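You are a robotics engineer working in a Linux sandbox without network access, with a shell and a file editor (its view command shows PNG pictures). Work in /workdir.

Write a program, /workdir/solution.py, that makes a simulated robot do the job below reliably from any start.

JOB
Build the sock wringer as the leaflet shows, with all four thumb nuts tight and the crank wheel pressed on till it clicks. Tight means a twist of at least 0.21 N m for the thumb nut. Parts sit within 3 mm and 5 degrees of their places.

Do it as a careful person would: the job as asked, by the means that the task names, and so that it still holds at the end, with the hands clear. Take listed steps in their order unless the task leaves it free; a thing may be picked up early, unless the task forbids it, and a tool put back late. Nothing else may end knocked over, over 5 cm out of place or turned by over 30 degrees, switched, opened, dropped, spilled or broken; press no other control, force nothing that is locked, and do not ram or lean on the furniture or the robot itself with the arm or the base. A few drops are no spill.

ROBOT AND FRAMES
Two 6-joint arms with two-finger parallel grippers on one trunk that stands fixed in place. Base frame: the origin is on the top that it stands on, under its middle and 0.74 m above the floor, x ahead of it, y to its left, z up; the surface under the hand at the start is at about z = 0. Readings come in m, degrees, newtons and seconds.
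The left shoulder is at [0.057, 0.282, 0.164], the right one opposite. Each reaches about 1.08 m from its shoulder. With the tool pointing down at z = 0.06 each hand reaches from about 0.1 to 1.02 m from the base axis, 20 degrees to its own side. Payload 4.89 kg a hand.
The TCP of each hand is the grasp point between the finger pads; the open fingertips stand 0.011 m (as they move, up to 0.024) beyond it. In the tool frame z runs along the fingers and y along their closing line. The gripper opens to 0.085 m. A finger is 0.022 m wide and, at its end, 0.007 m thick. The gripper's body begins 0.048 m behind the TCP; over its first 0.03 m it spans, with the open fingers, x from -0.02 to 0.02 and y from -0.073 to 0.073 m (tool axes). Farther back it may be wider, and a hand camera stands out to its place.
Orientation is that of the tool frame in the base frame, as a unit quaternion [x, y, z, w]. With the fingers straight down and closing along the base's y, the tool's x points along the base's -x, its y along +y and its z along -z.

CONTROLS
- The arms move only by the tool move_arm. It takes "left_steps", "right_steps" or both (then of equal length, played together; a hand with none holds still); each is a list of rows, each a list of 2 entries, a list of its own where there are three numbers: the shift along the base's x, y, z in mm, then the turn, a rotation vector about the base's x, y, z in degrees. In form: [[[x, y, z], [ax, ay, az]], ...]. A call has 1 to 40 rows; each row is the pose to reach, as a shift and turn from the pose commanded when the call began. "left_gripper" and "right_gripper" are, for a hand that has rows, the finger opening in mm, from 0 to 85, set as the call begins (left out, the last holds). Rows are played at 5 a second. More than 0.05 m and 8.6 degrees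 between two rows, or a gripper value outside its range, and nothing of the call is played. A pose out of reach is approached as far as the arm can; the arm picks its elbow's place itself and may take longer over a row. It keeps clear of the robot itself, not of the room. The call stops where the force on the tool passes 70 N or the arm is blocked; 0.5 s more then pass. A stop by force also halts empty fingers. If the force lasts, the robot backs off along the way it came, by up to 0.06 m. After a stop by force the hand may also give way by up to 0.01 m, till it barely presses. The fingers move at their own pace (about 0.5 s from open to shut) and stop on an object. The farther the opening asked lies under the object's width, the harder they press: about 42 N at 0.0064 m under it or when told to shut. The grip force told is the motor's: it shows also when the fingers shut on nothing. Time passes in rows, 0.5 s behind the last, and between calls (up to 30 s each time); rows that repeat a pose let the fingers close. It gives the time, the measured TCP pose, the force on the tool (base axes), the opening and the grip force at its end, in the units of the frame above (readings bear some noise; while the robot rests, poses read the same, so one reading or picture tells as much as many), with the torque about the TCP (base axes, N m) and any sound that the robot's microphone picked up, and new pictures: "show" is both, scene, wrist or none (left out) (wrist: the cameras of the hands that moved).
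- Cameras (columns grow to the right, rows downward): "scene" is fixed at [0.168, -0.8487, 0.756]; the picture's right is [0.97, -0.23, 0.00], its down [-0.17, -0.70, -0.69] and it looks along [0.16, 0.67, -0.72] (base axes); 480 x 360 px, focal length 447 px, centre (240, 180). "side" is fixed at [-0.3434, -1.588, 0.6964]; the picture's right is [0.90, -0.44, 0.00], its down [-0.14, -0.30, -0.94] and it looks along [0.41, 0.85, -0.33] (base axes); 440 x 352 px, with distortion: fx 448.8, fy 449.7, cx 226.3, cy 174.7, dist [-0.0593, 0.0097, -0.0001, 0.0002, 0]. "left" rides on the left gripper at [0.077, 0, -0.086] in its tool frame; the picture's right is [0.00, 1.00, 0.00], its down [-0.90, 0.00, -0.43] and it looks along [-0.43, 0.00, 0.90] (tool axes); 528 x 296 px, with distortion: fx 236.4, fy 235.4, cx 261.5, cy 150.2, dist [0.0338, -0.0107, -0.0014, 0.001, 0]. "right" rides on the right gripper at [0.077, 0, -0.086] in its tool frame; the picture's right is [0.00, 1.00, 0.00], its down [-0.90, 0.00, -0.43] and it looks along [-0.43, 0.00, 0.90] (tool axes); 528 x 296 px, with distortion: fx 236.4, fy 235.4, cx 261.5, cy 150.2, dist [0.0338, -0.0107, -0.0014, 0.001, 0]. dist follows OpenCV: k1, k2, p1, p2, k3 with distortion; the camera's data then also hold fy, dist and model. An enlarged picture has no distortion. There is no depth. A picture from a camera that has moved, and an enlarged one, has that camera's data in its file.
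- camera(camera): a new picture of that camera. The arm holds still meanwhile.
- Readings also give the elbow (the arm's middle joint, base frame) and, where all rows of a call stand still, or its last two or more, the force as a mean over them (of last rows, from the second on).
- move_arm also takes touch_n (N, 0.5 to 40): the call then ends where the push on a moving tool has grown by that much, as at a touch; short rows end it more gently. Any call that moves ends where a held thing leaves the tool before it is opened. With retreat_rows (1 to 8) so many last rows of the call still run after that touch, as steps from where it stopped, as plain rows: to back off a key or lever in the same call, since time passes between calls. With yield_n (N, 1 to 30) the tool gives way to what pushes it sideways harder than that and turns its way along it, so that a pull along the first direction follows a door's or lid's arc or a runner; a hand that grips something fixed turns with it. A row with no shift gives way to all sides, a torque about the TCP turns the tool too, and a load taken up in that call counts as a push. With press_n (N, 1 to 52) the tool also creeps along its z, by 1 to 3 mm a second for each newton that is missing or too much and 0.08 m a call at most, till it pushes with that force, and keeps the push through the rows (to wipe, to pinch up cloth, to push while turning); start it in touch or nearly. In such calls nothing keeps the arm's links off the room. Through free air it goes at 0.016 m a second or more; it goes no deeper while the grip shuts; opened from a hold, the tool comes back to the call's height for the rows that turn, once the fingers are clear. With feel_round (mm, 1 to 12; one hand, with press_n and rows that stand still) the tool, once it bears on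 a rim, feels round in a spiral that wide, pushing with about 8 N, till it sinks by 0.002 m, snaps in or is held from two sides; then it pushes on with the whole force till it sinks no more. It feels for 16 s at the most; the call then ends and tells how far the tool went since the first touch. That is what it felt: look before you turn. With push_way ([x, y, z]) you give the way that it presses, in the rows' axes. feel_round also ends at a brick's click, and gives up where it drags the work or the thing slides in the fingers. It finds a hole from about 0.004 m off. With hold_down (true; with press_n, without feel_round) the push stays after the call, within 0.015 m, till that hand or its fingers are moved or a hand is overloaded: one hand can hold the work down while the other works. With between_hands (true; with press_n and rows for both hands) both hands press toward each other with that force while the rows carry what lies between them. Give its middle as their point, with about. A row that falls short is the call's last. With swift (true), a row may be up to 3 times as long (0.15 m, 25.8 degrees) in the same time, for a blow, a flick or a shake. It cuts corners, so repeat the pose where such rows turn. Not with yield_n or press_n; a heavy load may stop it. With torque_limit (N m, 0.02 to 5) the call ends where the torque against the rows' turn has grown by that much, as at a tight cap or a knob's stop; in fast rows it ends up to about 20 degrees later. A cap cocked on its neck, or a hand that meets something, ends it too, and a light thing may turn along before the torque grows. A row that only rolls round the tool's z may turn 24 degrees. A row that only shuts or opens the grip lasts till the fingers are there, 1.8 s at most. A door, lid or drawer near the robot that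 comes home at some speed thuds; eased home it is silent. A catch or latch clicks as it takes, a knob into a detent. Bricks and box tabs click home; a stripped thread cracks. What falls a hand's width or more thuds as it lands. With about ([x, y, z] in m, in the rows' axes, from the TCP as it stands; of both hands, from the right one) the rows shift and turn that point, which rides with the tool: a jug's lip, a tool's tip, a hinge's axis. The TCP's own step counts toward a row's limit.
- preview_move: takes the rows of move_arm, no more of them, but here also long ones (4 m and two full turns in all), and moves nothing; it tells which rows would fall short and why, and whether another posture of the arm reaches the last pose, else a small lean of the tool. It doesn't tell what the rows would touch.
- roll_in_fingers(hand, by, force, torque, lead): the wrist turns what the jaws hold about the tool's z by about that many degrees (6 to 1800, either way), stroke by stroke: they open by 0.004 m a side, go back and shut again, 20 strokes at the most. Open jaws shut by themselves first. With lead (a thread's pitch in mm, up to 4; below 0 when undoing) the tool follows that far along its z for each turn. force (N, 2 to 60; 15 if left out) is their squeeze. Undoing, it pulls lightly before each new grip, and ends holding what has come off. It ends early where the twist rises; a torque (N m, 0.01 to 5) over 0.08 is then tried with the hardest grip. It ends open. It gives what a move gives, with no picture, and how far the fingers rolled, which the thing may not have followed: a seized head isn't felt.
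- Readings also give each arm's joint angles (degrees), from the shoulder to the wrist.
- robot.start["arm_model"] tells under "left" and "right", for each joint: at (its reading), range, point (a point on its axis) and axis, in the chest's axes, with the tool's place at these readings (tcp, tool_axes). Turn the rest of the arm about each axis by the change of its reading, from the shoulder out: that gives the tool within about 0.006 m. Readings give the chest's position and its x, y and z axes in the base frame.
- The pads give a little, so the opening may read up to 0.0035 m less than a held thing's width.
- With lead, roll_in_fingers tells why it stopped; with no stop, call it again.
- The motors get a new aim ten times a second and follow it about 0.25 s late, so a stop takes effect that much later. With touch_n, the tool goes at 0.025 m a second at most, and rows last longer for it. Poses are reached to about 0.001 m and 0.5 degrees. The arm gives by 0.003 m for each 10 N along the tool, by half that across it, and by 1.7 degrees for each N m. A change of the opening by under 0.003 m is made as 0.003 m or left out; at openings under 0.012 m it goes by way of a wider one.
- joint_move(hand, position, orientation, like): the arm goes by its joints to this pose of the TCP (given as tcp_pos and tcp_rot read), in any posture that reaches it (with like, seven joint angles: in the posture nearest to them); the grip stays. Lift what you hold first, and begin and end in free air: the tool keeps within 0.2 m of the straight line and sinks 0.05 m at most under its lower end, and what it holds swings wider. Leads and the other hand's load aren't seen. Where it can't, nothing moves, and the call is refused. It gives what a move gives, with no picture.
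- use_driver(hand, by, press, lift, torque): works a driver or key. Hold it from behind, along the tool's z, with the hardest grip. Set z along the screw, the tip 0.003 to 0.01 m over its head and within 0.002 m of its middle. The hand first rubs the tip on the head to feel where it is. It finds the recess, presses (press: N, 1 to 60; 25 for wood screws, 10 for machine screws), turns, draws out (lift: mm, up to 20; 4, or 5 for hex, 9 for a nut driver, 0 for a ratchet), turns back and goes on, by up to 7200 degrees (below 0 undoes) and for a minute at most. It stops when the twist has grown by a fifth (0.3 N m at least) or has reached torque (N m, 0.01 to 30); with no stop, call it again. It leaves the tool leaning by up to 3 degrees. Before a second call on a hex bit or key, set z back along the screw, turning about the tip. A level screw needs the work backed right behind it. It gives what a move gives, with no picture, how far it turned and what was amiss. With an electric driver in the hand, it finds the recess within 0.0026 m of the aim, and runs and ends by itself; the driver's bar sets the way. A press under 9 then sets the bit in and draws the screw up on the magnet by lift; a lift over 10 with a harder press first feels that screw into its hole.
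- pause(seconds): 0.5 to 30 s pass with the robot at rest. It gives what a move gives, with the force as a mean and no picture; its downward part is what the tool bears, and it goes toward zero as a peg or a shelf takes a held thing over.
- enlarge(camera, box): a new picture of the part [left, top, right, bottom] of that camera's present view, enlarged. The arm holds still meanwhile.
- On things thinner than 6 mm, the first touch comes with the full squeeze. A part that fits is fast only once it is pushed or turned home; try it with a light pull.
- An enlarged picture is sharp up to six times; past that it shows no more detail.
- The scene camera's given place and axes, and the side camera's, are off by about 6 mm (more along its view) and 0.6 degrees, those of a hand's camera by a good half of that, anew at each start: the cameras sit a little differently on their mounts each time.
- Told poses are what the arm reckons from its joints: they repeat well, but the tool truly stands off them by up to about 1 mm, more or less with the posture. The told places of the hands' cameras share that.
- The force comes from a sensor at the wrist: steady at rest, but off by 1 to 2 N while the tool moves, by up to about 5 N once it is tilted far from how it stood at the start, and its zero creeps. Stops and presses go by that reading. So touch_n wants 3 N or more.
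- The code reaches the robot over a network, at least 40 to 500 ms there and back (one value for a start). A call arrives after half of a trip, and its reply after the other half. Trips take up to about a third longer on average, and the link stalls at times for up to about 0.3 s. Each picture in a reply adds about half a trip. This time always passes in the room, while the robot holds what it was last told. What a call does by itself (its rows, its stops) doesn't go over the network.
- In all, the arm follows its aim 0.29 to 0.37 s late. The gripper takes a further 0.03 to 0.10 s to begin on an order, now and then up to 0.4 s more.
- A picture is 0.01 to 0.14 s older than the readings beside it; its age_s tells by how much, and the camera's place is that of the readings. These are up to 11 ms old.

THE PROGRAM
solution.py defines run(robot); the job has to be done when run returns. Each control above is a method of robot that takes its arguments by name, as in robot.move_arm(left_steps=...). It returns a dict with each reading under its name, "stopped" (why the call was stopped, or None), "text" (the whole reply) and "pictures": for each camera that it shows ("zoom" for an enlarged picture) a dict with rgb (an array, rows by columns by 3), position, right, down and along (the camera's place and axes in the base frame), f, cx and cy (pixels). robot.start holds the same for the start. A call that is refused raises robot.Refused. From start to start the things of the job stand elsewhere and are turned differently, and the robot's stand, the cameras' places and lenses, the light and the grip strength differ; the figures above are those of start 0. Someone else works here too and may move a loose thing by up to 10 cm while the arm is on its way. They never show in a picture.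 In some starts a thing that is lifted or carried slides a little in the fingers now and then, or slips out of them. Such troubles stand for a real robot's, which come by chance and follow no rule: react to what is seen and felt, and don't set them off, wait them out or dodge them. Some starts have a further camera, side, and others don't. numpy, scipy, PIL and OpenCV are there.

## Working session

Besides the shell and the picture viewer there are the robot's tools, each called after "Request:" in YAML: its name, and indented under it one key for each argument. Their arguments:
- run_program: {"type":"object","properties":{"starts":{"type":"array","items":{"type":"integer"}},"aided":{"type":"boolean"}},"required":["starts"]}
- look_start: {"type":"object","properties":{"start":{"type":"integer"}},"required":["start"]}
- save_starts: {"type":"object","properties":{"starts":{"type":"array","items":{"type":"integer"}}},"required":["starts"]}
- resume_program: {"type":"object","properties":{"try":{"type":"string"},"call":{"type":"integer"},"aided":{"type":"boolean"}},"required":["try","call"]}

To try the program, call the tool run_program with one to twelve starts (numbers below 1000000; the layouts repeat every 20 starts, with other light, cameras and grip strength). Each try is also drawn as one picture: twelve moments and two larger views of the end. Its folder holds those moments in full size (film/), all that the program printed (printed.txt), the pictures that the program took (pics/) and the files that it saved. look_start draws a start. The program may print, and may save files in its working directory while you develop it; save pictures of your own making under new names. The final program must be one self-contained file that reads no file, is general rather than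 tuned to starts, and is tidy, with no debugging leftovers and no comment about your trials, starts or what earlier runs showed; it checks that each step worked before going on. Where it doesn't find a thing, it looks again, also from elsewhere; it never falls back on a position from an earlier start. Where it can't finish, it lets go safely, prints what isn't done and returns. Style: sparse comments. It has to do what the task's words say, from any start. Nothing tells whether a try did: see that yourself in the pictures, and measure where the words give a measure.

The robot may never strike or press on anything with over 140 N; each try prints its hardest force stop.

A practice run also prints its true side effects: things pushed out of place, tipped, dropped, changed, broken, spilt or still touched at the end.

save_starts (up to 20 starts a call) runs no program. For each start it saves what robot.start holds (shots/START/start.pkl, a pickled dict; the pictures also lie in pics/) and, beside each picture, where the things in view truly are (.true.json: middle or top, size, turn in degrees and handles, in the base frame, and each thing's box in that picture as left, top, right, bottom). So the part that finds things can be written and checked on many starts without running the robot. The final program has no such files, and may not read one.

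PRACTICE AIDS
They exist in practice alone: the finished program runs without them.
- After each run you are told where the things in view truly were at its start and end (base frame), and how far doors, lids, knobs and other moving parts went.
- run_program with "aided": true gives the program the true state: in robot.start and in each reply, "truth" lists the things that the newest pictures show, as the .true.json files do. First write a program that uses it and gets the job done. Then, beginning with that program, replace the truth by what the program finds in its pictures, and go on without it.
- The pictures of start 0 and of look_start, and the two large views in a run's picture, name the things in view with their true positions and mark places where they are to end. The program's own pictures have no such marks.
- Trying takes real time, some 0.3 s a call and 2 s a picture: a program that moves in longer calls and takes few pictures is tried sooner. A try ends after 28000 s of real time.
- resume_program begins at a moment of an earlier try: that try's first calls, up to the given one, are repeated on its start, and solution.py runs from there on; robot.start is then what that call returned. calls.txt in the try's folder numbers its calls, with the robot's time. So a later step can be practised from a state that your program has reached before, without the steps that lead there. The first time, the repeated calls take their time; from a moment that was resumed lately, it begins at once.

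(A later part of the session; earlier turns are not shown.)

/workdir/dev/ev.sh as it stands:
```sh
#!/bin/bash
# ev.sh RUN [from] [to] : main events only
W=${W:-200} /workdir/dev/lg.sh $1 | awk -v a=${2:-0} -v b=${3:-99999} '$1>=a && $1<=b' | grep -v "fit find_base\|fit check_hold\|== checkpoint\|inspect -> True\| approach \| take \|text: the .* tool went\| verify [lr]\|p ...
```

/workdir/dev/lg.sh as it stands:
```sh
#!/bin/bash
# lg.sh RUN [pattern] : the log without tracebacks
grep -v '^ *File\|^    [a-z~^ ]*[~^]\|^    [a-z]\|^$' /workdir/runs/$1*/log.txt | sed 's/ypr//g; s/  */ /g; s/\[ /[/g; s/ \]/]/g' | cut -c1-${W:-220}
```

```bash
cd /workdir && dev/ev.sh 029_start35 0 9999 | grep -v "> move_arm.*gripper\|hold d\|recover\|detect\| put \|fit sight" | cut -c1-185 | awk '$1<640' | head -150
```

```text
 48 44.6 search .. ..
 48 44.6 advance tray ..
 48 44.6 choose -> [tray[475.8 -384. 13.] [-90.1 0. -0.], Move(right w56 o68 rel68 drop0 cost0.66 final lean0 at [365.6 -112.3 21.] [-3.2 0. -0.])] 0.1s
 57 88.7 refine inspect tray [8, 9] Fit(0.89/0.95 n180 [477.2 -383.8 13.9] [-89.9 0.3 -2.7]) d[1.44 0.19 0.88] r[0.3 2.71 0.14]
 57 88.7 choose -> [tray[477.2 -383.9 13.] [-90. 0. -0.], Move(right w56 o68 rel68 drop0 cost0.66 final lean0 at [365.6 -112.3 21.] [-3.2 0. -0.])] 0.1s
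 61 96.5 > move_arm right 12 {'touch_n': 7} p [477.2 -383.6 31.6] F [-0.1, -0.1, 0.4] M [0.01, -0.02, 0.01] o 0.0683 0.1 | 
 64 104.3 > move_arm right 23 {} p [430. -205.7 189.6] F [0.1, -0.3, -0.3] M [0.04, 0.01, 0.0] o 0.0517 0.0 | row 15 (right): the held thing left the tool (M)
 64 104.3 !! travel right [365.3 -112.4 174.5] [176.6 0.1 -179.8] stopped in row 15 (right hand): the held thing left the tool; the commanded pose is now the measured one
 64 104.3 !! advance Blocked stopped in row 15 (right hand): the held thing left the tool; the commanded pose is now the measured one
 64 104.3 put_back right
 66 111.6 > move_arm right 15 {'touch_n': 5} p [477.5 -383.9 28.9] F [-0.2, 0.2, 0.4] M [-0.04, -0.02, 0.01] o 0.0517 0.0 | 
 84 127.4 refine update tray [10, 11] Fit(0.38/0.00 n132 [479.7 -384.1 12.5] [-89.7 1.8 6.3]) d[2.03 0.13 2.11] r[1.76 -6.08 -0.14]
 84 127.4 refine update block [10] Fit(0.75/0.99 n176 [448.4 268.7 27.8] [-88. 0.2 -0.5]) d[-1.68 0.67 1.26] r[0.22 0.52 2.97]
 84 127.4 refine update nut [10] Fit(0.73/0.98 n83 [387.4 64.6 16.8] [0. -0.1 0.7]) d[-3.1 0.55 1.26] r[0.7 -0.09 0.02]
 84 127.4 refine update plate [10] Fit(0.87/0.95 n98 [343.4 96.1 13.3] [-90. 0.9 1.7]) d[-3.12 1.22 0.29] r[0.9 -1.67 -0.11]
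 84 127.4 advance tray ..
 84 127.4 choose -> [tray[447.2 -220. 12.2] [-41.9 1.3 -0.9], Move(right w56 o68 rel68 drop0 cost0.55 final lean0 at [363.4 -112.9 21.] [-3.6 0. -0.])] 0.1s
 92 140.1 refine inspect tray [12, 13] Fit(0.94/0.89 n172 [448.3 -219.9 14.5] [-42.3 6.2 6.8]) d[1.13 0.17 2.26] r[9.04 -1.54 -0.86]
 92 140.1 choose -> [tray[448.3 -219.9 14.5] [-42.3 6.2 6.8], Move(right w56 o68 rel68 drop0 cost0.65 final lean0 at [363.4 -112.9 21.] [-3.6 0. -0.])] 0.1s
 96 148.4 > move_arm right 12 {'touch_n': 7} p [448.1 -223.1 33.3] F [-0.2, 0.3, -0.1] M [-0.05, -0.04, 0.02] o 0.0683 0.1 | 
 98 159.1 > move_arm right 40 {'touch_n': 12} p [448.4 -223.2 152.3] F [-0.4, -0.1, -1.0] M [0.01, -0.07, -0.03] o 0.0559 17.5 | 
 99 162.1 > move_arm right 11 {'touch_n': 12} p [448.2 -223.2 185.3] F [0.0, 0.1, -1.0] M [-0.03, -0.02, 0.0] o 0.0559 17.4 | 
 112 179.7 > move_arm right 32 {'touch_n': 10} p [363.6 -112.5 49.7] F [-0.2, -0.2, -0.4] M [0.03, -0.04, 0.0] o 0.0559 17.5 | 
 119 187.4 > move_arm right 7 {'touch_n': 4} p [363.7 -112.3 40.7] F [0.5, -1.1, 0.9] M [0.1, 0.05, 0.03] o 0.0559 17.8 | row 7 (right): TOUCH
 124 192.7 refine verify tray [18] Fit(0.99/0.78 n76 [363.8 -112.3 21.4] [-3.5 0.6 0.]) d[-0.2 0.79 0.37] r[0.05 0.61 -0.05]
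 124 192.7 advance block ..
 124 192.7 choose -> [block[450. 268. 26.5] [-90.9 0. -0.], Move(left w18 o30 rel30 drop0 cost0.64 final lean0 at [284.1 -108.3 34.5] [-93.4 0. 0.])] 0.5s
 133 208.1 refine inspect block [19, 20] Fit(0.89/0.73 n284 [449.8 266.9 26.7] [-88. -0.2 0.]) d[-0.22 -1.12 0.18] r[-0.15 -0.04 2.88]
 133 208.1 choose -> [block[449.8 266.9 26.5] [-88.1 -0. 0.], Move(left w18 o30 rel30 drop0 cost0.63 final lean0 at [284.1 -108.3 34.5] [-93.4 0. 0.])] 0.1s
 137 215.9 > move_arm left 12 {'touch_n': 7} p [450. 267.1 56.1] F [-0.5, -0.2, 1.0] M [0.04, -0.07, 0.0] o 0.0304 0.0 | 
 152 241.3 > move_arm left 40 {'touch_n': 5} p [285.4 -110.4 78.6] F [0.3, -0.3, 0.1] M [0.05, 0.04, 0.0] o 0.018 41.6 | 
 153 243.5 > move_arm left 6 {'touch_n': 5} p [285.3 -110.5 64.2] F [0.1, -0.6, 0.8] M [0.1, 0.05, 0.02] o 0.018 41.7 | row 6 (left): TOUCH
 158 248.8 refine verify block [23] Fit(0.91/0.58 n88 [284.7 -110.7 35.] [-93.7 -0.2 0.1]) d[0.29 -0.62 0.49] r[-0.17 -0.11 -0.2]
 158 248.8 advance block ..
 158 248.8 choose -> [block[472.8 43.5 26.5] [60.4 0. 0.], Move(left w18 o30 rel30 drop0 cost0.70 final lean0 at [444.1 -119.9 34.5] [86.5 0. 0.])] 0.3s
 166 257.6 refine inspect block [24, 25] Fit(0.85/0.66 n302 [473.4 41.2 27.2] [60.2 0.3 -0.]) d[0.58 -2.39 0.66] r[-0.23 0.11 -0.17]
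 166 257.6 choose -> [block[473.4 41. 26.5] [60.2 -0. -0.], Move(left w18 o30 rel30 drop0 cost0.70 final lean0 at [444.1 -119.9 34.5] [86.5 0. 0.])] 0.1s
 170 265.5 > move_arm left 12 {'touch_n': 7} p [473.2 41.3 56.1] F [-1.1, -0.2, 1.2] M [0.03, -0.16, 0.01] o 0.0299 0.0 | 
 185 283.8 > move_arm left 40 {'touch_n': 5} p [445.4 -120.4 172.7] F [-0.8, -0.2, 0.6] M [0.0, -0.11, 0.01] o 0.018 42.4 | row 11 (left): TOUCH
 186 293.4 > move_arm left 3 {'press_n': 7, 'push_way': [-0.0, -0.0, -1.0], 'feel_round': 2} p [445.3 -120.1 92.7] F [-0.5, -1.3, 0.1] M [0.18, -0.06, 0.01] o 0.018 42.3 | 
 187 296.6 > move_arm left 11 {'touch_n': 5} p [445.3 -120.3 64.3] F [-0.7, -1.3, 0.9] M [0.2, -0.09, 0.02] o 0.018 42.2 | row 11 (left): TOUCH
 192 302.0 refine verify block [28] Fit(0.91/0.79 n92 [444.3 -120. 35.1] [86.5 0.1 -0.1]) d[0.07 -0.36 0.61] r[-0.13 -0.1 -0.06]
 192 302.0 advance lower roller ..
 192 302.0 choose -> [lower roller[220.9 -423.7 25.9] [-89.9 90. 0.], Move(right w36 o48 rel48 drop0 cost2.48 final lean4 at [364.4 -114.8 46.] [86.5 67.5 90.])] 2.0s
 201 318.4 refine inspect lower roller [29, 30] Fit(0.81/0.82 n216 [223.1 -423.8 26.6] [165. 87.4 -104.9]) d[2.18 -0.09 0.7] r[0.67 2.51 -0.19]
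 201 318.4 choose -> [lower roller[222.9 -424. 25.9] [90. 90. -180.], Move(right w36 o48 rel48 drop0 cost2.27 final lean4 at [364.4 -114.8 46.] [86.5 67.5 90.])] 1.5s
 205 327.7 > move_arm right 12 {'touch_n': 7} p [227.9 -423.7 41.6] F [0.0, 0.3, 0.1] M [-0.05, 0.0, 0.02] o 0.0479 0.1 | 
 220 349.6 > move_arm right 24 {'touch_n': 10} p [363.1 -113.8 90.1] F [-0.2, 0.2, -2.3] M [-0.05, -0.03, 0.02] o 0.036 38.2 | 
 231 361.8 > move_arm right 16 {'touch_n': 4} p [364. -114.9 63.4] F [-0.3, 0.3, -1.8] M [-0.06, -0.05, 0.01] o 0.036 38.7 | row 16 (right): TOUCH
 236 367.3 advance block ..
 236 367.3 choose -> [block[485.6 160.6 33.9] [45. 0.1 0.], Move(left w18 o30 rel30 drop0 cost0.44 final lean0 at [284.3 -108.1 71.6] [-93.6 0. 0.])] 0.2s
 245 381.0 refine inspect block [36, 37] Fit(0.51/0.86 n266 [490.4 163.5 26.6] [45. -0.5 0.3]) d[4.72 2.94 -7.34] r[0.57 -0.16 0.02]
 245 381.0 refine inspect block [36, 37] Fit(0.87/0.85 n264 [491.3 164.4 26.6] [45. -0.1 0.2]) d[5.66 3.86 -7.31] r[0.23 -0.01 -0.05]
 245 381.0 choose -> [block[491.4 164.4 26.5] [45. -0. 0.], Move(left w18 o30 rel30 drop0 cost0.44 final lean0 at [284.3 -108.1 71.6] [-93.6 0. 0.])] 0.1s
 250 390.7 > move_arm left 12 {'touch_n': 7} p [491.5 163.8 49.2] F [-0.2, -1.1, 1.0] M [0.16, -0.02, 0.01] o 0.0299 0.1 | 
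 265 418.1 > move_arm left 34 {'touch_n': 5} p [284.7 -110.4 94.4] F [-0.5, -0.8, 1.7] M [0.08, -0.07, 0.0] o 0.018 41.6 | row 34 (left): TOUCH
 270 423.4 refine verify block [40] Fit(0.87/0.60 n105 [284.1 -109.9 72.4] [-93.8 0.1 0.1]) d[-0.17 -0.1 0.94] r[0.07 -0.08 -0.25]
 270 423.4 advance block ..
 270 423.4 choose -> [block[264.7 303.9 14.4] [-87.4 -7.8 0.3], Move(right w18 o30 rel30 drop0 cost2.33 final lean0 at [443.9 -119.6 71.5] [-93.5 0. 0.])] 0.1s
 275 437.2 !! travel right [263.4 320.6 136.3] [-87.4 -7.8 -179.7] no clear way was found
 275 437.2 !! advance Blocked no clear way was found
 292 454.1 refine update block [43] Fit(0.09/0.42 n90 [263.8 304.3 14.5] [-86.9 -8.2 2.2]) d[-0.87 0.32 0.06] r[-0.27 -1.89 0.71]
 292 454.1 refine update spring [43] Fit(0.36/0.13 n66 [200.3 289.9 8.3] [1. -12.1 -9.6]) d[0.53 -1.69 0.32] r[-9.45 -12.11 0.02]
 292 454.1 advance block ..
 292 454.1 choose -> [block[266.8 293. 19.8] [-86.4 -1.6 -11.], Move(left w18 o30 rel30 drop0 cost0.82 final lean0 at [443.1 -118. 71.5] [-93.4 -0. 0.])] 0.1s
 300 471.7 refine inspect block [44, 45] Fit(0.27/0.69 n269 [267.6 292.5 19.6] [-84.3 -0. -4.9]) d[0.74 -0.54 -0.18] r[2.01 -6. 2.14]
 300 471.7 refine inspect block [44, 45] Fit(0.49/0.75 n326 [267.4 291.4 22.7] [-88.3 -4.3 -0.1]) d[0.56 -1.57 2.93] r[-2.27 -11.02 -1.33]
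 300 471.7 choose -> [block[267.4 291.4 22.7] [-88.3 -4.3 -0.1], Move(left w18 o30 rel30 drop0 cost0.91 final lean0 at [443.1 -118. 71.5] [-93.4 -0. 0.])] 0.1s
 305 481.6 > move_arm left 12 {'touch_n': 7} p [267.8 294.3 45.3] F [-0.7, -0.7, 0.1] M [0.1, -0.1, 0.02] o 0.0296 0.0 | 
 320 504.5 > move_arm left 34 {'touch_n': 5} p [445. -120.2 123.4] F [0.2, -1.2, -0.3] M [0.18, 0.03, 0.0] o 0.018 39.0 | row 25 (left): TOUCH
 321 512.5 > move_arm left 3 {'press_n': 7, 'push_way': [-0.0, -0.0, -1.0], 'feel_round': 2} p [443.9 -119.5 91.1] F [0.7, -2.7, 0.1] M [0.33, 0.01, -0.01] o 0.018 38.8 | row 3 (left): 
 322 513.9 > move_arm left 1 {'touch_n': 5} p [443.9 -119.4 91.1] F [0.1, -2.1, 0.4] M [0.3, 0.04, 0.01] o 0.018 39.3 | row 1 (left): TOUCH
 327 519.2 refine verify block [48] Fit(0.94/0.76 n79 [443.4 -118.6 72.3] [-93.4 1.1 0.7]) d[-0.82 1.18 0.68] r[1.03 -0.74 -0.03]
 327 519.2 advance drive roller ..
 327 519.2 crank_effort -> inf 0.3s
 327 519.2 crank_effort -> 3.2896606441233263 0.5s
 327 519.2 choose -> [drive roller[289.3 -423.7 25.9] [90. 90. 180.], Move(right w36 o48 rel48 drop0 cost0.95 final lean0 at [364.3 -115. 83.1] [-93.4 82.5 90.])] 0.9s
 336 537.0 refine inspect drive roller [49, 50] Fit(0.78/0.99 n246 [290.8 -425.4 26.5] [-172.9 86.5 -83.1]) d[1.57 -1.63 0.59] r[-0.42 3.44 0.18]
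 336 537.0 choose -> [drive roller[290.8 -425.2 25.9] [90.2 90. 180.], Move(right w36 o48 rel48 drop0 cost0.94 final lean0 at [364.3 -115. 83.1] [-93.4 82.5 90.])] 0.8s
 341 547.2 > move_arm right 12 {'touch_n': 7} p [293. -425.5 38.7] F [0.0, 0.0, 0.3] M [0.0, -0.01, 0.02] o 0.0485 0.2 | 
 357 569.4 > move_arm right 15 {'touch_n': 10} p [363.6 -113.3 124.1] F [0.4, 0.1, -2.4] M [-0.04, 0.07, 0.03] o 0.036 38.6 | 
 367 580.0 > move_arm right 16 {'touch_n': 4} p [363.5 -113.5 97.] F [0.9, 0.2, -1.4] M [-0.05, 0.16, 0.01] o 0.036 38.1 | row 16 (right): TOUCH
 372 585.2 refine verify drive roller [55] Fit(0.77/1.00 n135 [364.2 -113.2 82.6] [-93.3 80.7 90.5]) d[0.63 -0.16 -0.27] r[-1.84 0.05 -0.08]
 372 585.2 advance plate ..
 372 585.2 choose -> [plate[346.5 94.8 13.] [-89.9 -0. -0.], Move(left w80 o85 rel85 drop0 cost0.70 final lean0 at [283.7 -107.9 94.9] [-93.7 0. 0.])] 0.4s
 379 599.2 refine inspect plate [56, 57] Fit(0.88/0.95 n199 [346.5 94.3 12.3] [-90.1 -0.4 1.2]) d[0.05 -0.5 -0.71] r[-0.41 -1.2 -0.18]
 379 599.2 choose -> [plate[346.2 94.3 13.] [-90. -0. -0.], Move(left w80 o85 rel85 drop0 cost0.70 final lean0 at [283.7 -107.9 94.9] [-93.7 0. 0.])] 0.3s
 383 606.9 > move_arm left 12 {'touch_n': 7} p [345.8 94. 25.3] F [-0.6, -1.1, 0.4] M [0.16, -0.08, 0.01] o 0.0852 0.1 | 
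 394 623.3 > move_arm left 22 {'touch_n': 5} p [285. -110.3 141.8] F [-0.1, -0.9, 1.8] M [0.19, 0.01, 0.01] o 0.0801 38.8 | row 11 (left): TOUCH
 395 628.9 > move_arm left 3 {'press_n': 7, 'push_way': [-0.0, -0.0, -1.0], 'feel_round': 2} p [285.6 -109.6 106.9] F [1.3, -1.0, 1.5] M [0.1, 0.17, 0.02] o 0.0801 38.7 | row 3 (left): 
 396 630.1 > move_arm left 1 {'touch_n': 5} p [285.6 -109.6 106.9] F [0.7, -0.9, 2.1] M [0.22, 0.17, 0.03] o 0.0801 39.3 | row 1 (left): TOUCH
 400 635.4 refine verify plate [60] Fit(0.95/1.00 n76 [286.1 -109.8 94.3] [-93.8 0.9 2.9]) d[1.23 -0.23 -0.75] r[0.69 -2.91 -0.25]
 400 635.4 advance plate ..
 400 635.4 choose -> [plate[404.1 137.9 10.3] [-65.7 0.5 -8.3], Move(left w80 o85 rel85 drop0 cost5.02 stage lean0 at [460. 420. 5.] [0. 0. 0.])] 1.7s
 406 644.9 refine inspect plate [61, 62] Fit(0.94/0.91 n199 [406.3 134.7 12.6] [-65.6 0.3 1.3]) d[2.22 -3.12 2.3] r[3.74 -8.92 0.02]
 406 644.9 choose -> [plate[406.2 134.6 13.] [-65.7 0. 0.], Move(left w80 o85 rel85 drop0 cost0.74 final lean0 at [444.6 -119.6 95.1] [-93.6 0. 0.])] 0.2s
 410 652.7 > move_arm left 12 {'touch_n': 7} p [406.2 134.4 24.6] F [-0.6, -0.9, 0.2] M [0.14, -0.07, 0.01] o 0.0852 0.1 | 
 424 674.0 > move_arm left 22 {'touch_n': 5} p [445.3 -119.4 106.3] F [-0.6, -2.2, 1.8] M [0.34, -0.04, 0.03] o 0.0801 39.0 | row 22 (left): TOUCH
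 428 679.3 refine verify plate [65] Fit(0.92/1.00 n74 [445.6 -119.4 94.6] [-93.7 -0.4 3.4]) d[0.98 0.22 -0.35] r[-0.61 -3.32 -0.07]
 428 679.3 advance spring ..
 428 679.3 choose -> [spring[304.2 127.5 16.] [0. 0. -0.], Move(left w18 o30 rel30 drop0 cost0.22 final lean0 at [283.1 -138.4 108.] [-3.7 0. 0.])] 1.2s
 436 689.5 refine inspect spring [66, 67] Fit(0.90/0.50 n114 [306. 124.6 15.8] [1.2 0.3 0.6]) d[1.8 -2.84 -0.17] r[0.6 0.28 1.19]
 436 689.5 choose -> [spring[306.1 124.6 16.] [0. 0. 0.], Move(left w18 o30 rel30 drop0 cost0.22 final lean0 at [283.1 -138.4 108.] [-3.7 0. 0.])] 0.2s
 441 699.2 > move_arm left 12 {'touch_n': 7} p [306.1 125. 35.2] F [-0.2, -1.2, 0.8] M [0.18, -0.01, 0.02] o 0.0299 0.0 | 
 455 717.4 > move_arm left 19 {'touch_n': 5} p [282.8 -137.2 162.2] F [0.0, -1.8, 0.0] M [0.19, -0.04, 0.02] o 0.0148 18.9 | row 8 (left): TOUCH
 456 726.3 > move_arm left 3 {'press_n': 7, 'push_way': [-0.0, -0.0, -1.0], 'feel_round': 4} p [283. -138.3 127.] F [0.0, -1.3, 1.4] M [0.21, 0.03, 0.02] o 0.0163 31.0 | row 3 (left): i
 457 727.3 > move_arm left 1 {'touch_n': 5} p [283.1 -138.3 127.] F [-0.2, -1.2, 3.1] M [0.25, 0.06, 0.02] o 0.0163 30.3 | 
 462 732.6 refine verify spring [70] Fit(0.86/0.97 n39 [282.5 -139.8 107.] [-3.4 0.2 -0.1]) d[-0.06 -1.09 -1.01] r[-0.07 0.22 -3.37]
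 462 732.6 advance spring ..
 462 732.6 choose -> [spring[311.4 228. 20.] [92.7 89.5 180.], Move(left w18 o30 rel30 drop0 cost7.46 stage lean30 at [460. 420. 8.] [90. 0. 0.])] 7.9s
 468 750.7 refine inspect spring [71, 72] Fit(0.41/0.50 n110 [312.5 227. 17.3] [-79.5 76.9 10.4]) d[1.16 -1.05 -2.63] r[-13.25 -2.68 -2.49]
 468 750.7 refine inspect spring [71, 72] Fit(0.41/0.50 n110 [312.5 227. 17.3] [-79.5 76.9 10.4]) d[1.16 -1.05 -2.63] r[-13.25 -2.68 -2.49]
 468 750.7 choose -> .. 3.0s
 468 750.7 advance spring ..
 468 750.7 choose -> [spring[385.9 295.7 10.8] [87.2 87.5 180.], Move(left w18 o30 rel30 drop0 cost7.71 stage lean30 at [440. 300. 8.] [90. 0. 180.])] 7.6s
 475 775.0 refine inspect spring [73, 74] Fit(0.81/0.69 n141 [388.4 297. 8.5] [-170.2 87.8 -76.3]) d[2.42 1.33 -2.3] r[-2.9 2.36 -1.05]
 475 775.0 choose -> .. 0.6s
 475 775.0 advance spring ..
 475 775.0 choose -> .. 5.6s
 492 795.7 refine update nut [75, 76] Fit(0.75/0.94 n166 [387.3 64.4 17.8] [-1.2 -0.1 0.5]) d[-3.25 0.32 2.27] r[0.5 -0.07 -1.16]
 492 795.7 refine update spring [75, 76] Fit(0.78/0.93 n142 [386.2 297.9 8.6] [23.4 86.6 117.3]) d[-2.18 0.96 -0.34] r[1.36 -3.15 0.28]
 492 795.7 refine update spring [75, 76] Fit(0.58/0.88 n142 [311.2 229.7 18.1] [-59.1 82.8 22.3]) d[-1.29 2.75 0.74] r[6.4 -2.24 8.96]
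 492 795.7 advance spring ..
 492 795.7 choose -> .. 5.5s
 508 812.0 refine update nut [77, 78] Fit(0.74/0.95 n166 [387.3 64.2 17.6] [-2.2 -0.2 0.4]) d[-3.22 0.17 2.08] r[0.39 -0.19 -2.2]
 508 812.0 refine update spring [77, 78] Fit(0.77/0.94 n142 [386.2 297.6 8.5] [24.1 86.8 118.2]) d[-2.16 0.74 -0.44] r[1.31 -2.94 0.06]
 508 812.0 refine update spring [77, 78] Fit(0.61/0.90 n142 [311.3 229.4 18.3] [-73.3 79.4 8.3]) d[-1.25 2.41 0.93] r[2.5 -1.34 8.6]
 508 812.0 advance spring ..
 508 812.0 choose -> .. 5.5s
 524 828.5 refine update nut [79, 80] Fit(0.75/0.95 n166 [387.3 64.3 17.3] [-2.5 0. 0.3]) d[-3.21 0.28 1.79] r[0.28 0.01 -2.47]
 524 828.5 refine update spring [79, 80] Fit(0.77/0.93 n142 [386.2 297.6 8.5] [25.1 86.6 119.2]) d[-2.16 0.69 -0.38] r[1.42 -3.04 0.03]
 524 828.5 refine update spring [79, 80] Fit(0.63/0.90 n142 [311.3 229.2 18.6] [-81.3 76.8 0.4]) d[-1.23 2.18 1.27] r[-0.37 -0.11 8.45]
 524 828.5 advance spring ..
 524 828.5 choose -> .. 5.6s
 540 845.0 refine update nut [81, 82] Fit(0.75/0.94 n166 [387.3 64.2 17.5] [-2.4 0. 0.3]) d[-3.25 0.19 2.02] r[0.33 0.02 -2.37]
 540 845.0 refine update spring [81, 82] Fit(0.77/0.93 n142 [386.2 297.7 8.4] [25.2 86.5 119.4]) d[-2.16 0.77 -0.45] r[1.5 -3.18 -0.08]
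 540 845.0 refine update spring [81, 82] Fit(0.61/0.90 n142 [311.3 229.3 18.4] [-76.5 78.7 5.1]) d[-1.26 2.35 1.03] r[1.67 -0.88 8.58]
 540 845.0 advance spring ..
 540 845.0 choose -> .. 5.5s
 556 861.4 refine update nut [83, 84] Fit(0.74/0.98 n168 [387.3 64.1 17.9] [-0.3 -0.2 0.5]) d[-3.26 0.08 2.38] r[0.48 -0.21 -0.28]
 556 861.4 refine update spring [83, 84] Fit(0.77/0.94 n142 [386.2 297.7 8.4] [21.7 86.3 115.8]) d[-2.15 0.79 -0.46] r[1.38 -3.47 0.06]
 556 861.4 refine update spring [83, 84] Fit(0.61/0.91 n142 [311.2 229.4 18.2] [-74.1 79. 7.5]) d[-1.3 2.45 0.9] r[2.08 -1.28 8.62]
 556 861.4 advance spring ..
 556 861.4 choose -> .. 5.6s
 572 877.7 refine update nut [85, 86] Fit(0.74/0.98 n166 [387.3 64.4 17.2] [-2.6 0.1 0.4]) d[-3.23 0.36 1.72] r[0.44 0.1 -2.62]
 572 877.7 refine update spring [85, 86] Fit(0.77/0.93 n142 [386.2 297.7 8.4] [23. 86.3 117.1]) d[-2.15 0.77 -0.45] r[1.45 -3.43 0.05]
 572 877.7 refine update spring [85, 86] Fit(0.63/0.89 n142 [311.3 229.2 18.6] [-81.8 77.2 -0.2]) d[-1.24 2.21 1.23] r[0.08 0.05 8.5]
 572 877.7 advance spring ..
 572 877.7 choose -> .. 5.6s
 588 894.1 refine update nut [87, 88] Fit(0.74/0.95 n166 [387.3 64.3 17.3] [-2.4 0. 0.4]) d[-3.22 0.28 1.83] r[0.37 0.01 -2.44]
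```

```bash
cd /workdir && dev/ev.sh 029_start31 200 9999 | grep -v "> move_arm.*gripper\|hold d\|recover\|detect\|fit sight\|refine update" | cut -c1-195 | head -90
```

```text
 208 412.9 > move_arm right 24 {'touch_n': 10} p [388.5 -139.2 90.7] F [0.1, 0.6, -2.1] M [-0.08, 0.01, -0.01] o 0.0355 38.3 | 
 218 427.0 > move_arm right 16 {'touch_n': 4} p [389.2 -139.4 64.3] F [-0.2, 0.3, -1.7] M [-0.05, -0.03, 0.0] o 0.0355 38.2 | row 16 (right): TOUCH
 223 433.2 advance block ..
 223 433.2 choose -> [block[381.2 315.3 6.9] [-168.5 -0.3 89.3], Move(left w37 o49 rel49 drop0 cost10.57 stage lean0 at [220. -40. 9.] [0. 0. 90.])] 0.3s
 232 449.5 refine inspect block [35, 36] Fit(0.89/0.99 n284 [378.1 314.5 8.5] [-168.3 -0.1 89.9]) d[-3.13 -0.8 1.55] r[-0.55 -0.28 0.12]
 232 449.5 choose -> [block[378. 314.5 9.] [-168.3 -0. 90.], Move(left w37 o49 rel49 drop0 cost10.60 stage lean0 at [220. -40. 9.] [0. 0. 90.])] 0.1s
 236 459.4 > move_arm left 12 {'touch_n': 7} p [378.6 314.7 30.9] F [-0.6, -0.2, 0.5] M [0.02, -0.08, 0.03] o 0.0492 0.0 | 
 238 463.8 put Move(left w37 o49 rel49 drop0 cost10.60 stage lean0 at [220. -40. 9.] [0. 0. 90.])
 245 482.6 > move_arm left 11 {'touch_n': 10} p [219.4 -39.3 39.5] F [-0.3, -0.5, -0.2] M [0.08, -0.04, 0.03] o 0.0367 38.5 | 
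 246 485.0 > move_arm left 6 {'touch_n': 4} p [219.4 -39.8 30.8] F [0.1, -0.8, 0.8] M [0.13, 0.02, 0.03] o 0.0367 38.2 | row 6 (left): TOUCH
 248 489.7 advance block ..
 248 489.7 choose -> [block[220. -40. 9.] [0. 0. 90.], Move(right w37 o49 rel49 drop0 cost10.39 stage lean0 at [220. -40. 9.] [0. 0. 90.])] 0.3s
 259 514.2 refine inspect block [38, 39] Fit(0.75/0.68 n284 [218.7 -41.1 9.1] [-0.3 0.4 89.8]) d[-1.33 -1.07 0.08] r[-0.23 0.39 -0.31]
 259 514.2 choose -> [block[218.7 -41. 9.] [-0.4 0. 90.], Move(right w37 o49 rel49 drop0 cost10.39 stage lean0 at [220. -40. 9.] [0. 0. 90.])] 0.1s
 263 524.2 > move_arm right 12 {'touch_n': 7} p [219.4 -40.9 26.4] F [-0.6, 1.1, 0.5] M [-0.16, -0.09, 0.0] o 0.048 0.1 | 
 265 528.7 put Move(right w37 o49 rel49 drop0 cost10.39 stage lean0 at [220. -40. 9.] [0. 0. 90.])
 271 539.2 > move_arm right 11 {'touch_n': 10} p [221.3 -39.2 34.8] F [-0.7, 0.6, 0.4] M [-0.08, -0.1, 0.02] o 0.0367 38.1 | 
 272 541.6 > move_arm right 6 {'touch_n': 4} p [221.4 -39.1 26.5] F [-0.2, 0.2, 1.2] M [-0.08, -0.01, 0.01] o 0.0367 38.6 | row 6 (right): TOUCH
 274 546.3 advance block ..
 274 546.3 choose -> [block[220. -40. 9.] [0. 0. 90.], Move(right w37 o49 rel49 drop0 cost10.39 stage lean0 at [220. -40. 9.] [0. 0. 90.])] 0.3s
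 282 555.7 refine inspect block [41, 42] Fit(0.73/0.52 n276 [220.5 -40.3 9.6] [0.5 0.1 89.7]) d[0.5 -0.34 0.64] r[-0.31 0.11 0.45]
 282 555.7 choose -> [block[220.3 -40.3 9.] [0.5 0. 90.], Move(right w37 o49 rel49 drop0 cost10.39 stage lean0 at [220. -40. 9.] [0. 0. 90.])] 0.1s
 286 565.7 > move_arm right 12 {'touch_n': 7} p [221.1 -40.1 26.5] F [-0.3, 1.3, 0.1] M [-0.19, -0.04, 0.01] o 0.0492 0.0 | 
 288 570.2 put Move(right w37 o49 rel49 drop0 cost10.39 stage lean0 at [220. -40. 9.] [0. 0. 90.])
 295 582.6 > move_arm right 11 {'touch_n': 10} p [220. -39.3 34.5] F [-0.4, 0.5, -0.1] M [-0.07, -0.05, 0.0] o 0.0367 39.0 | 
 296 585.0 > move_arm right 6 {'touch_n': 4} p [220.2 -39.1 26.7] F [-0.5, 0.4, 0.8] M [-0.06, -0.09, 0.01] o 0.0367 38.7 | row 6 (right): TOUCH
 298 589.7 advance block ..
 298 589.7 choose -> [block[220. -40. 9.] [0. 0. 90.], Move(right w37 o49 rel49 drop0 cost10.39 stage lean0 at [220. -40. 9.] [0. 0. 90.])] 0.3s
 306 598.9 refine inspect block [44, 45] Fit(0.84/0.51 n276 [219.6 -39.9 10.2] [0.2 0.3 89.7]) d[-0.44 0.1 1.16] r[-0.3 0.26 0.2]
 306 598.9 choose -> [block[219.3 -40. 9.] [0.2 0. 90.], Move(right w37 o49 rel49 drop0 cost10.39 stage lean0 at [220. -40. 9.] [0. 0. 90.])] 0.1s
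 311 610.8 > move_arm right 12 {'touch_n': 7} p [219.8 -40.2 26.3] F [-0.1, 0.3, -0.2] M [-0.06, -0.02, 0.0] o 0.0492 0.1 | 
 313 615.2 put Move(right w37 o49 rel49 drop0 cost10.39 stage lean0 at [220. -40. 9.] [0. 0. 90.])
 319 625.7 > move_arm right 11 {'touch_n': 10} p [220.5 -39.4 34.1] F [-0.7, 0.4, -0.2] M [-0.07, -0.09, 0.0] o 0.0367 38.4 | 
 320 628.2 > move_arm right 6 {'touch_n': 4} p [220.9 -39.1 26.4] F [0.3, 1.1, 0.4] M [-0.18, 0.02, 0.0] o 0.0367 39.2 | row 6 (right): TOUCH
 322 632.9 advance block ..
 322 632.9 choose -> [block[220. -40. 9.] [0. 0. 90.], Move(right w37 o49 rel49 drop0 cost10.39 stage lean0 at [220. -40. 9.] [0. 0. 90.])] 0.2s
 330 642.0 refine inspect block [47, 48] Fit(0.77/0.51 n276 [220.5 -40. 9.6] [0.5 0.2 89.7]) d[0.48 -0.03 0.55] r[-0.26 0.23 0.5]
 330 642.0 choose -> [block[220.2 -40.1 9.] [0.5 0. 90.], Move(right w37 o49 rel49 drop0 cost10.39 stage lean0 at [220. -40. 9.] [0. 0. 90.])] 0.1s
 334 651.9 > move_arm right 12 {'touch_n': 7} p [220.4 -39.7 26.4] F [-0.1, 0.8, 0.5] M [-0.13, -0.02, 0.02] o 0.0492 0.1 | 
 336 656.4 put Move(right w37 o49 rel49 drop0 cost10.39 stage lean0 at [220. -40. 9.] [0. 0. 90.])
 343 668.7 > move_arm right 11 {'touch_n': 10} p [219.1 -39.5 34.6] F [0.0, 0.4, 0.3] M [-0.06, 0.0, 0.0] o 0.0367 38.1 | 
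 344 671.0 > move_arm right 6 {'touch_n': 4} p [219.1 -39.7 26.8] F [0.4, 0.1, 1.5] M [-0.02, 0.02, 0.0] o 0.0367 38.6 | row 6 (right): TOUCH
 346 675.7 advance block ..
 346 675.7 choose -> [block[220. -40. 9.] [0. 0. 90.], Move(right w37 o49 rel49 drop0 cost10.39 stage lean0 at [220. -40. 9.] [0. 0. 90.])] 0.2s
 354 685.2 refine inspect block [50, 51] Fit(0.77/0.70 n284 [219.4 -40.5 9.1] [0.3 0.4 89.8]) d[-0.56 -0.45 0.14] r[-0.16 0.35 0.32]
 354 685.2 choose -> [block[219.5 -40.4 9.] [0.3 0. 90.], Move(right w37 o49 rel49 drop0 cost10.39 stage lean0 at [220. -40. 9.] [0. 0. 90.])] 0.1s
 358 694.6 > move_arm right 12 {'touch_n': 7} p [219.7 -40.6 38.9] F [0.0, 0.8, 1.2] M [-0.1, -0.04, 0.01] o 0.0492 0.1 | row 11 (right): TOUCH
 360 698.9 !! advance Failure the hand met something on its way to the block
 377 717.5 advance block ..
 377 717.5 choose -> [block[269.6 -76.5 14.] [3.1 1.6 90.1], Move(right w37 o49 rel49 drop0 cost10.45 stage lean0 at [220. -40. 9.] [0. 0. 90.])] 0.3s
 386 743.0 refine inspect block [54, 55] Fit(0.78/0.59 n276 [268.8 -77.3 10.2] [3.1 0.4 89.8]) d[-0.78 -0.85 -3.75] r[-0.23 -1.18 -0.02]
 386 743.0 choose -> [block[268.5 -77.4 9.] [3.2 0. 90.], Move(right w37 o49 rel49 drop0 cost10.43 stage lean0 at [220. -40. 9.] [0. 0. 90.])] 0.1s
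 390 753.0 > move_arm right 12 {'touch_n': 7} p [268.4 -77.8 26.2] F [-0.2, 0.0, 0.5] M [-0.02, -0.05, 0.01] o 0.0492 0.0 | 
 392 757.5 put Move(right w37 o49 rel49 drop0 cost10.43 stage lean0 at [220. -40. 9.] [0. 0. 90.])
 398 768.2 > move_arm right 11 {'touch_n': 10} p [219.2 -40. 34.6] F [-0.2, 0.1, 0.0] M [-0.02, -0.04, 0.01] o 0.0367 38.4 | 
 399 770.6 > move_arm right 6 {'touch_n': 4} p [219.4 -39.9 26.3] F [0.2, 1.0, 0.8] M [-0.17, -0.01, 0.0] o 0.0367 38.7 | row 6 (right): TOUCH
 401 775.3 advance block ..
 401 775.3 choose -> [block[220. -40. 9.] [0. 0. 90.], Move(right w37 o49 rel49 drop0 cost10.39 stage lean0 at [220. -40. 9.] [0. 0. 90.])] 0.2s
 409 784.6 refine inspect block [57, 58] Fit(0.70/0.53 n276 [220.3 -40.6 10.] [0.5 0.1 89.6]) d[0.3 -0.61 0.98] r[-0.36 0.09 0.47]
 409 784.6 choose -> [block[220.1 -40.6 9.] [0.5 0. 90.], Move(right w37 o49 rel49 drop0 cost10.39 stage lean0 at [220. -40. 9.] [0. 0. 90.])] 0.1s
 414 796.6 > move_arm right 12 {'touch_n': 7} p [220. -41. 26.3] F [-0.4, 0.7, 1.0] M [-0.11, -0.06, 0.0] o 0.0492 0.0 | 
 416 801.1 put Move(right w37 o49 rel49 drop0 cost10.39 stage lean0 at [220. -40. 9.] [0. 0. 90.])
 422 811.5 > move_arm right 11 {'touch_n': 10} p [219.9 -39.9 35.] F [-0.6, 0.9, 0.0] M [-0.14, -0.08, 0.0] o 0.0367 38.5 | 
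 423 814.0 > move_arm right 6 {'touch_n': 4} p [219.9 -39.9 26.4] F [0.0, -0.2, 1.4] M [0.03, 0.01, -0.01] o 0.0367 38.7 | row 6 (right): TOUCH
 425 818.8 advance block ..
 425 818.8 choose -> [block[220. -40. 9.] [0. 0. 90.], Move(right w37 o49 rel49 drop0 cost10.39 stage lean0 at [220. -40. 9.] [0. 0. 90.])] 0.2s
 433 827.8 refine inspect block [60, 61] Fit(0.83/0.51 n276 [219.4 -40.6 9.9] [0.8 0.3 89.7]) d[-0.56 -0.63 0.88] r[-0.27 0.27 0.77]
 433 827.8 choose -> [block[219.1 -40.8 9.] [0.8 0. 90.], Move(right w37 o49 rel49 drop0 cost10.39 stage lean0 at [220. -40. 9.] [0. 0. 90.])] 0.1s
 438 839.7 > move_arm right 12 {'touch_n': 7} p [218.8 -40.7 26.1] F [-0.3, 0.5, 0.4] M [-0.07, -0.05, 0.0] o 0.0492 0.1 | 
 440 844.1 put Move(right w37 o49 rel49 drop0 cost10.39 stage lean0 at [220. -40. 9.] [0. 0. 90.])
 446 854.6 > move_arm right 11 {'touch_n': 10} p [219.1 -38.6 33.7] F [-0.3, 0.2, -0.1] M [-0.05, -0.04, 0.01] o 0.0367 38.8 | 
 447 857.0 > move_arm right 6 {'touch_n': 4} p [218.7 -39. 25.9] F [0.0, -0.7, 1.4] M [0.07, 0.01, 0.01] o 0.0367 38.6 | row 6 (right): TOUCH
 449 861.9 advance block ..
 449 861.9 choose -> [block[220. -40. 9.] [0. 0. 90.], Move(right w37 o49 rel49 drop0 cost10.39 stage lean0 at [220. -40. 9.] [0. 0. 90.])] 0.3s
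 457 871.0 refine inspect block [63, 64] Fit(0.75/0.52 n276 [219.4 -39.7 10.2] [0.3 0.3 89.7]) d[-0.56 0.3 1.22] r[-0.3 0.33 0.33]
 457 871.0 choose -> [block[219.2 -39.7 9.] [0.4 0. 90.], Move(right w37 o49 rel49 drop0 cost10.39 stage lean0 at [220. -40. 9.] [0. 0. 90.])] 0.1s
 462 883.0 > move_arm right 12 {'touch_n': 7} p [219.3 -39.7 26.5] F [0.3, 0.6, 1.0] M [-0.09, 0.04, 0.01] o 0.0492 0.0 | 
 464 887.6 put Move(right w37 o49 rel49 drop0 cost10.39 stage lean0 at [220. -40. 9.] [0. 0. 90.])
 471 900.0 > move_arm right 11 {'touch_n': 10} p [219.7 -38.5 34.3] F [0.1, 0.9, 0.5] M [-0.14, 0.01, -0.01] o 0.0367 38.4 | 
 472 902.3 > move_arm right 6 {'touch_n': 4} p [220. -38.6 26.5] F [0.4, 0.3, 1.1] M [-0.02, 0.04, 0.0] o 0.0367 38.5 | row 6 (right): TOUCH
 474 906.9 advance block ..
 474 906.9 choose -> [block[220. -40. 9.] [0. 0. 90.], Move(right w37 o49 rel49 drop0 cost10.39 stage lean0 at [220. -40. 9.] [0. 0. 90.])] 0.3s
 482 916.1 refine inspect block [66, 67] Fit(0.76/0.52 n276 [220.2 -39.1 9.9] [0.7 0.1 89.7]) d[0.21 0.93 0.85] r[-0.26 0.07 0.68]
 482 916.1 choose -> [block[219.9 -39.1 9.] [0.7 0. 90.], Move(right w37 o49 rel49 drop0 cost10.39 stage lean0 at [220. -40. 9.] [0. 0. 90.])] 0.1s
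 486 926.2 > move_arm right 12 {'touch_n': 7} p [220. -38.7 26.7] F [-0.2, 0.2, 0.4] M [-0.04, -0.03, 0.01] o 0.0492 0.1 | 
 488 930.6 put Move(right w37 o49 rel49 drop0 cost10.39 stage lean0 at [220. -40. 9.] [0. 0. 90.])
 494 941.1 > move_arm right 11 {'touch_n': 10} p [219.6 -38.8 34.8] F [-0.3, -0.1, 0.2] M [0.01, -0.05, 0.0] o 0.0367 38.1 | 
 495 943.4 > move_arm right 6 {'touch_n': 4} p [220.2 -38.5 27.2] F [0.3, -0.1, 1.5] M [0.0, 0.04, 0.01] o 0.0367 38.2 | row 6 (right): TOUCH
 497 948.1 advance block ..
 497 948.1 choose -> [block[220. -40. 9.] [0. 0. 90.], Move(right w37 o49 rel49 drop0 cost10.39 stage lean0 at [220. -40. 9.] [0. 0. 90.])] 0.3s
```

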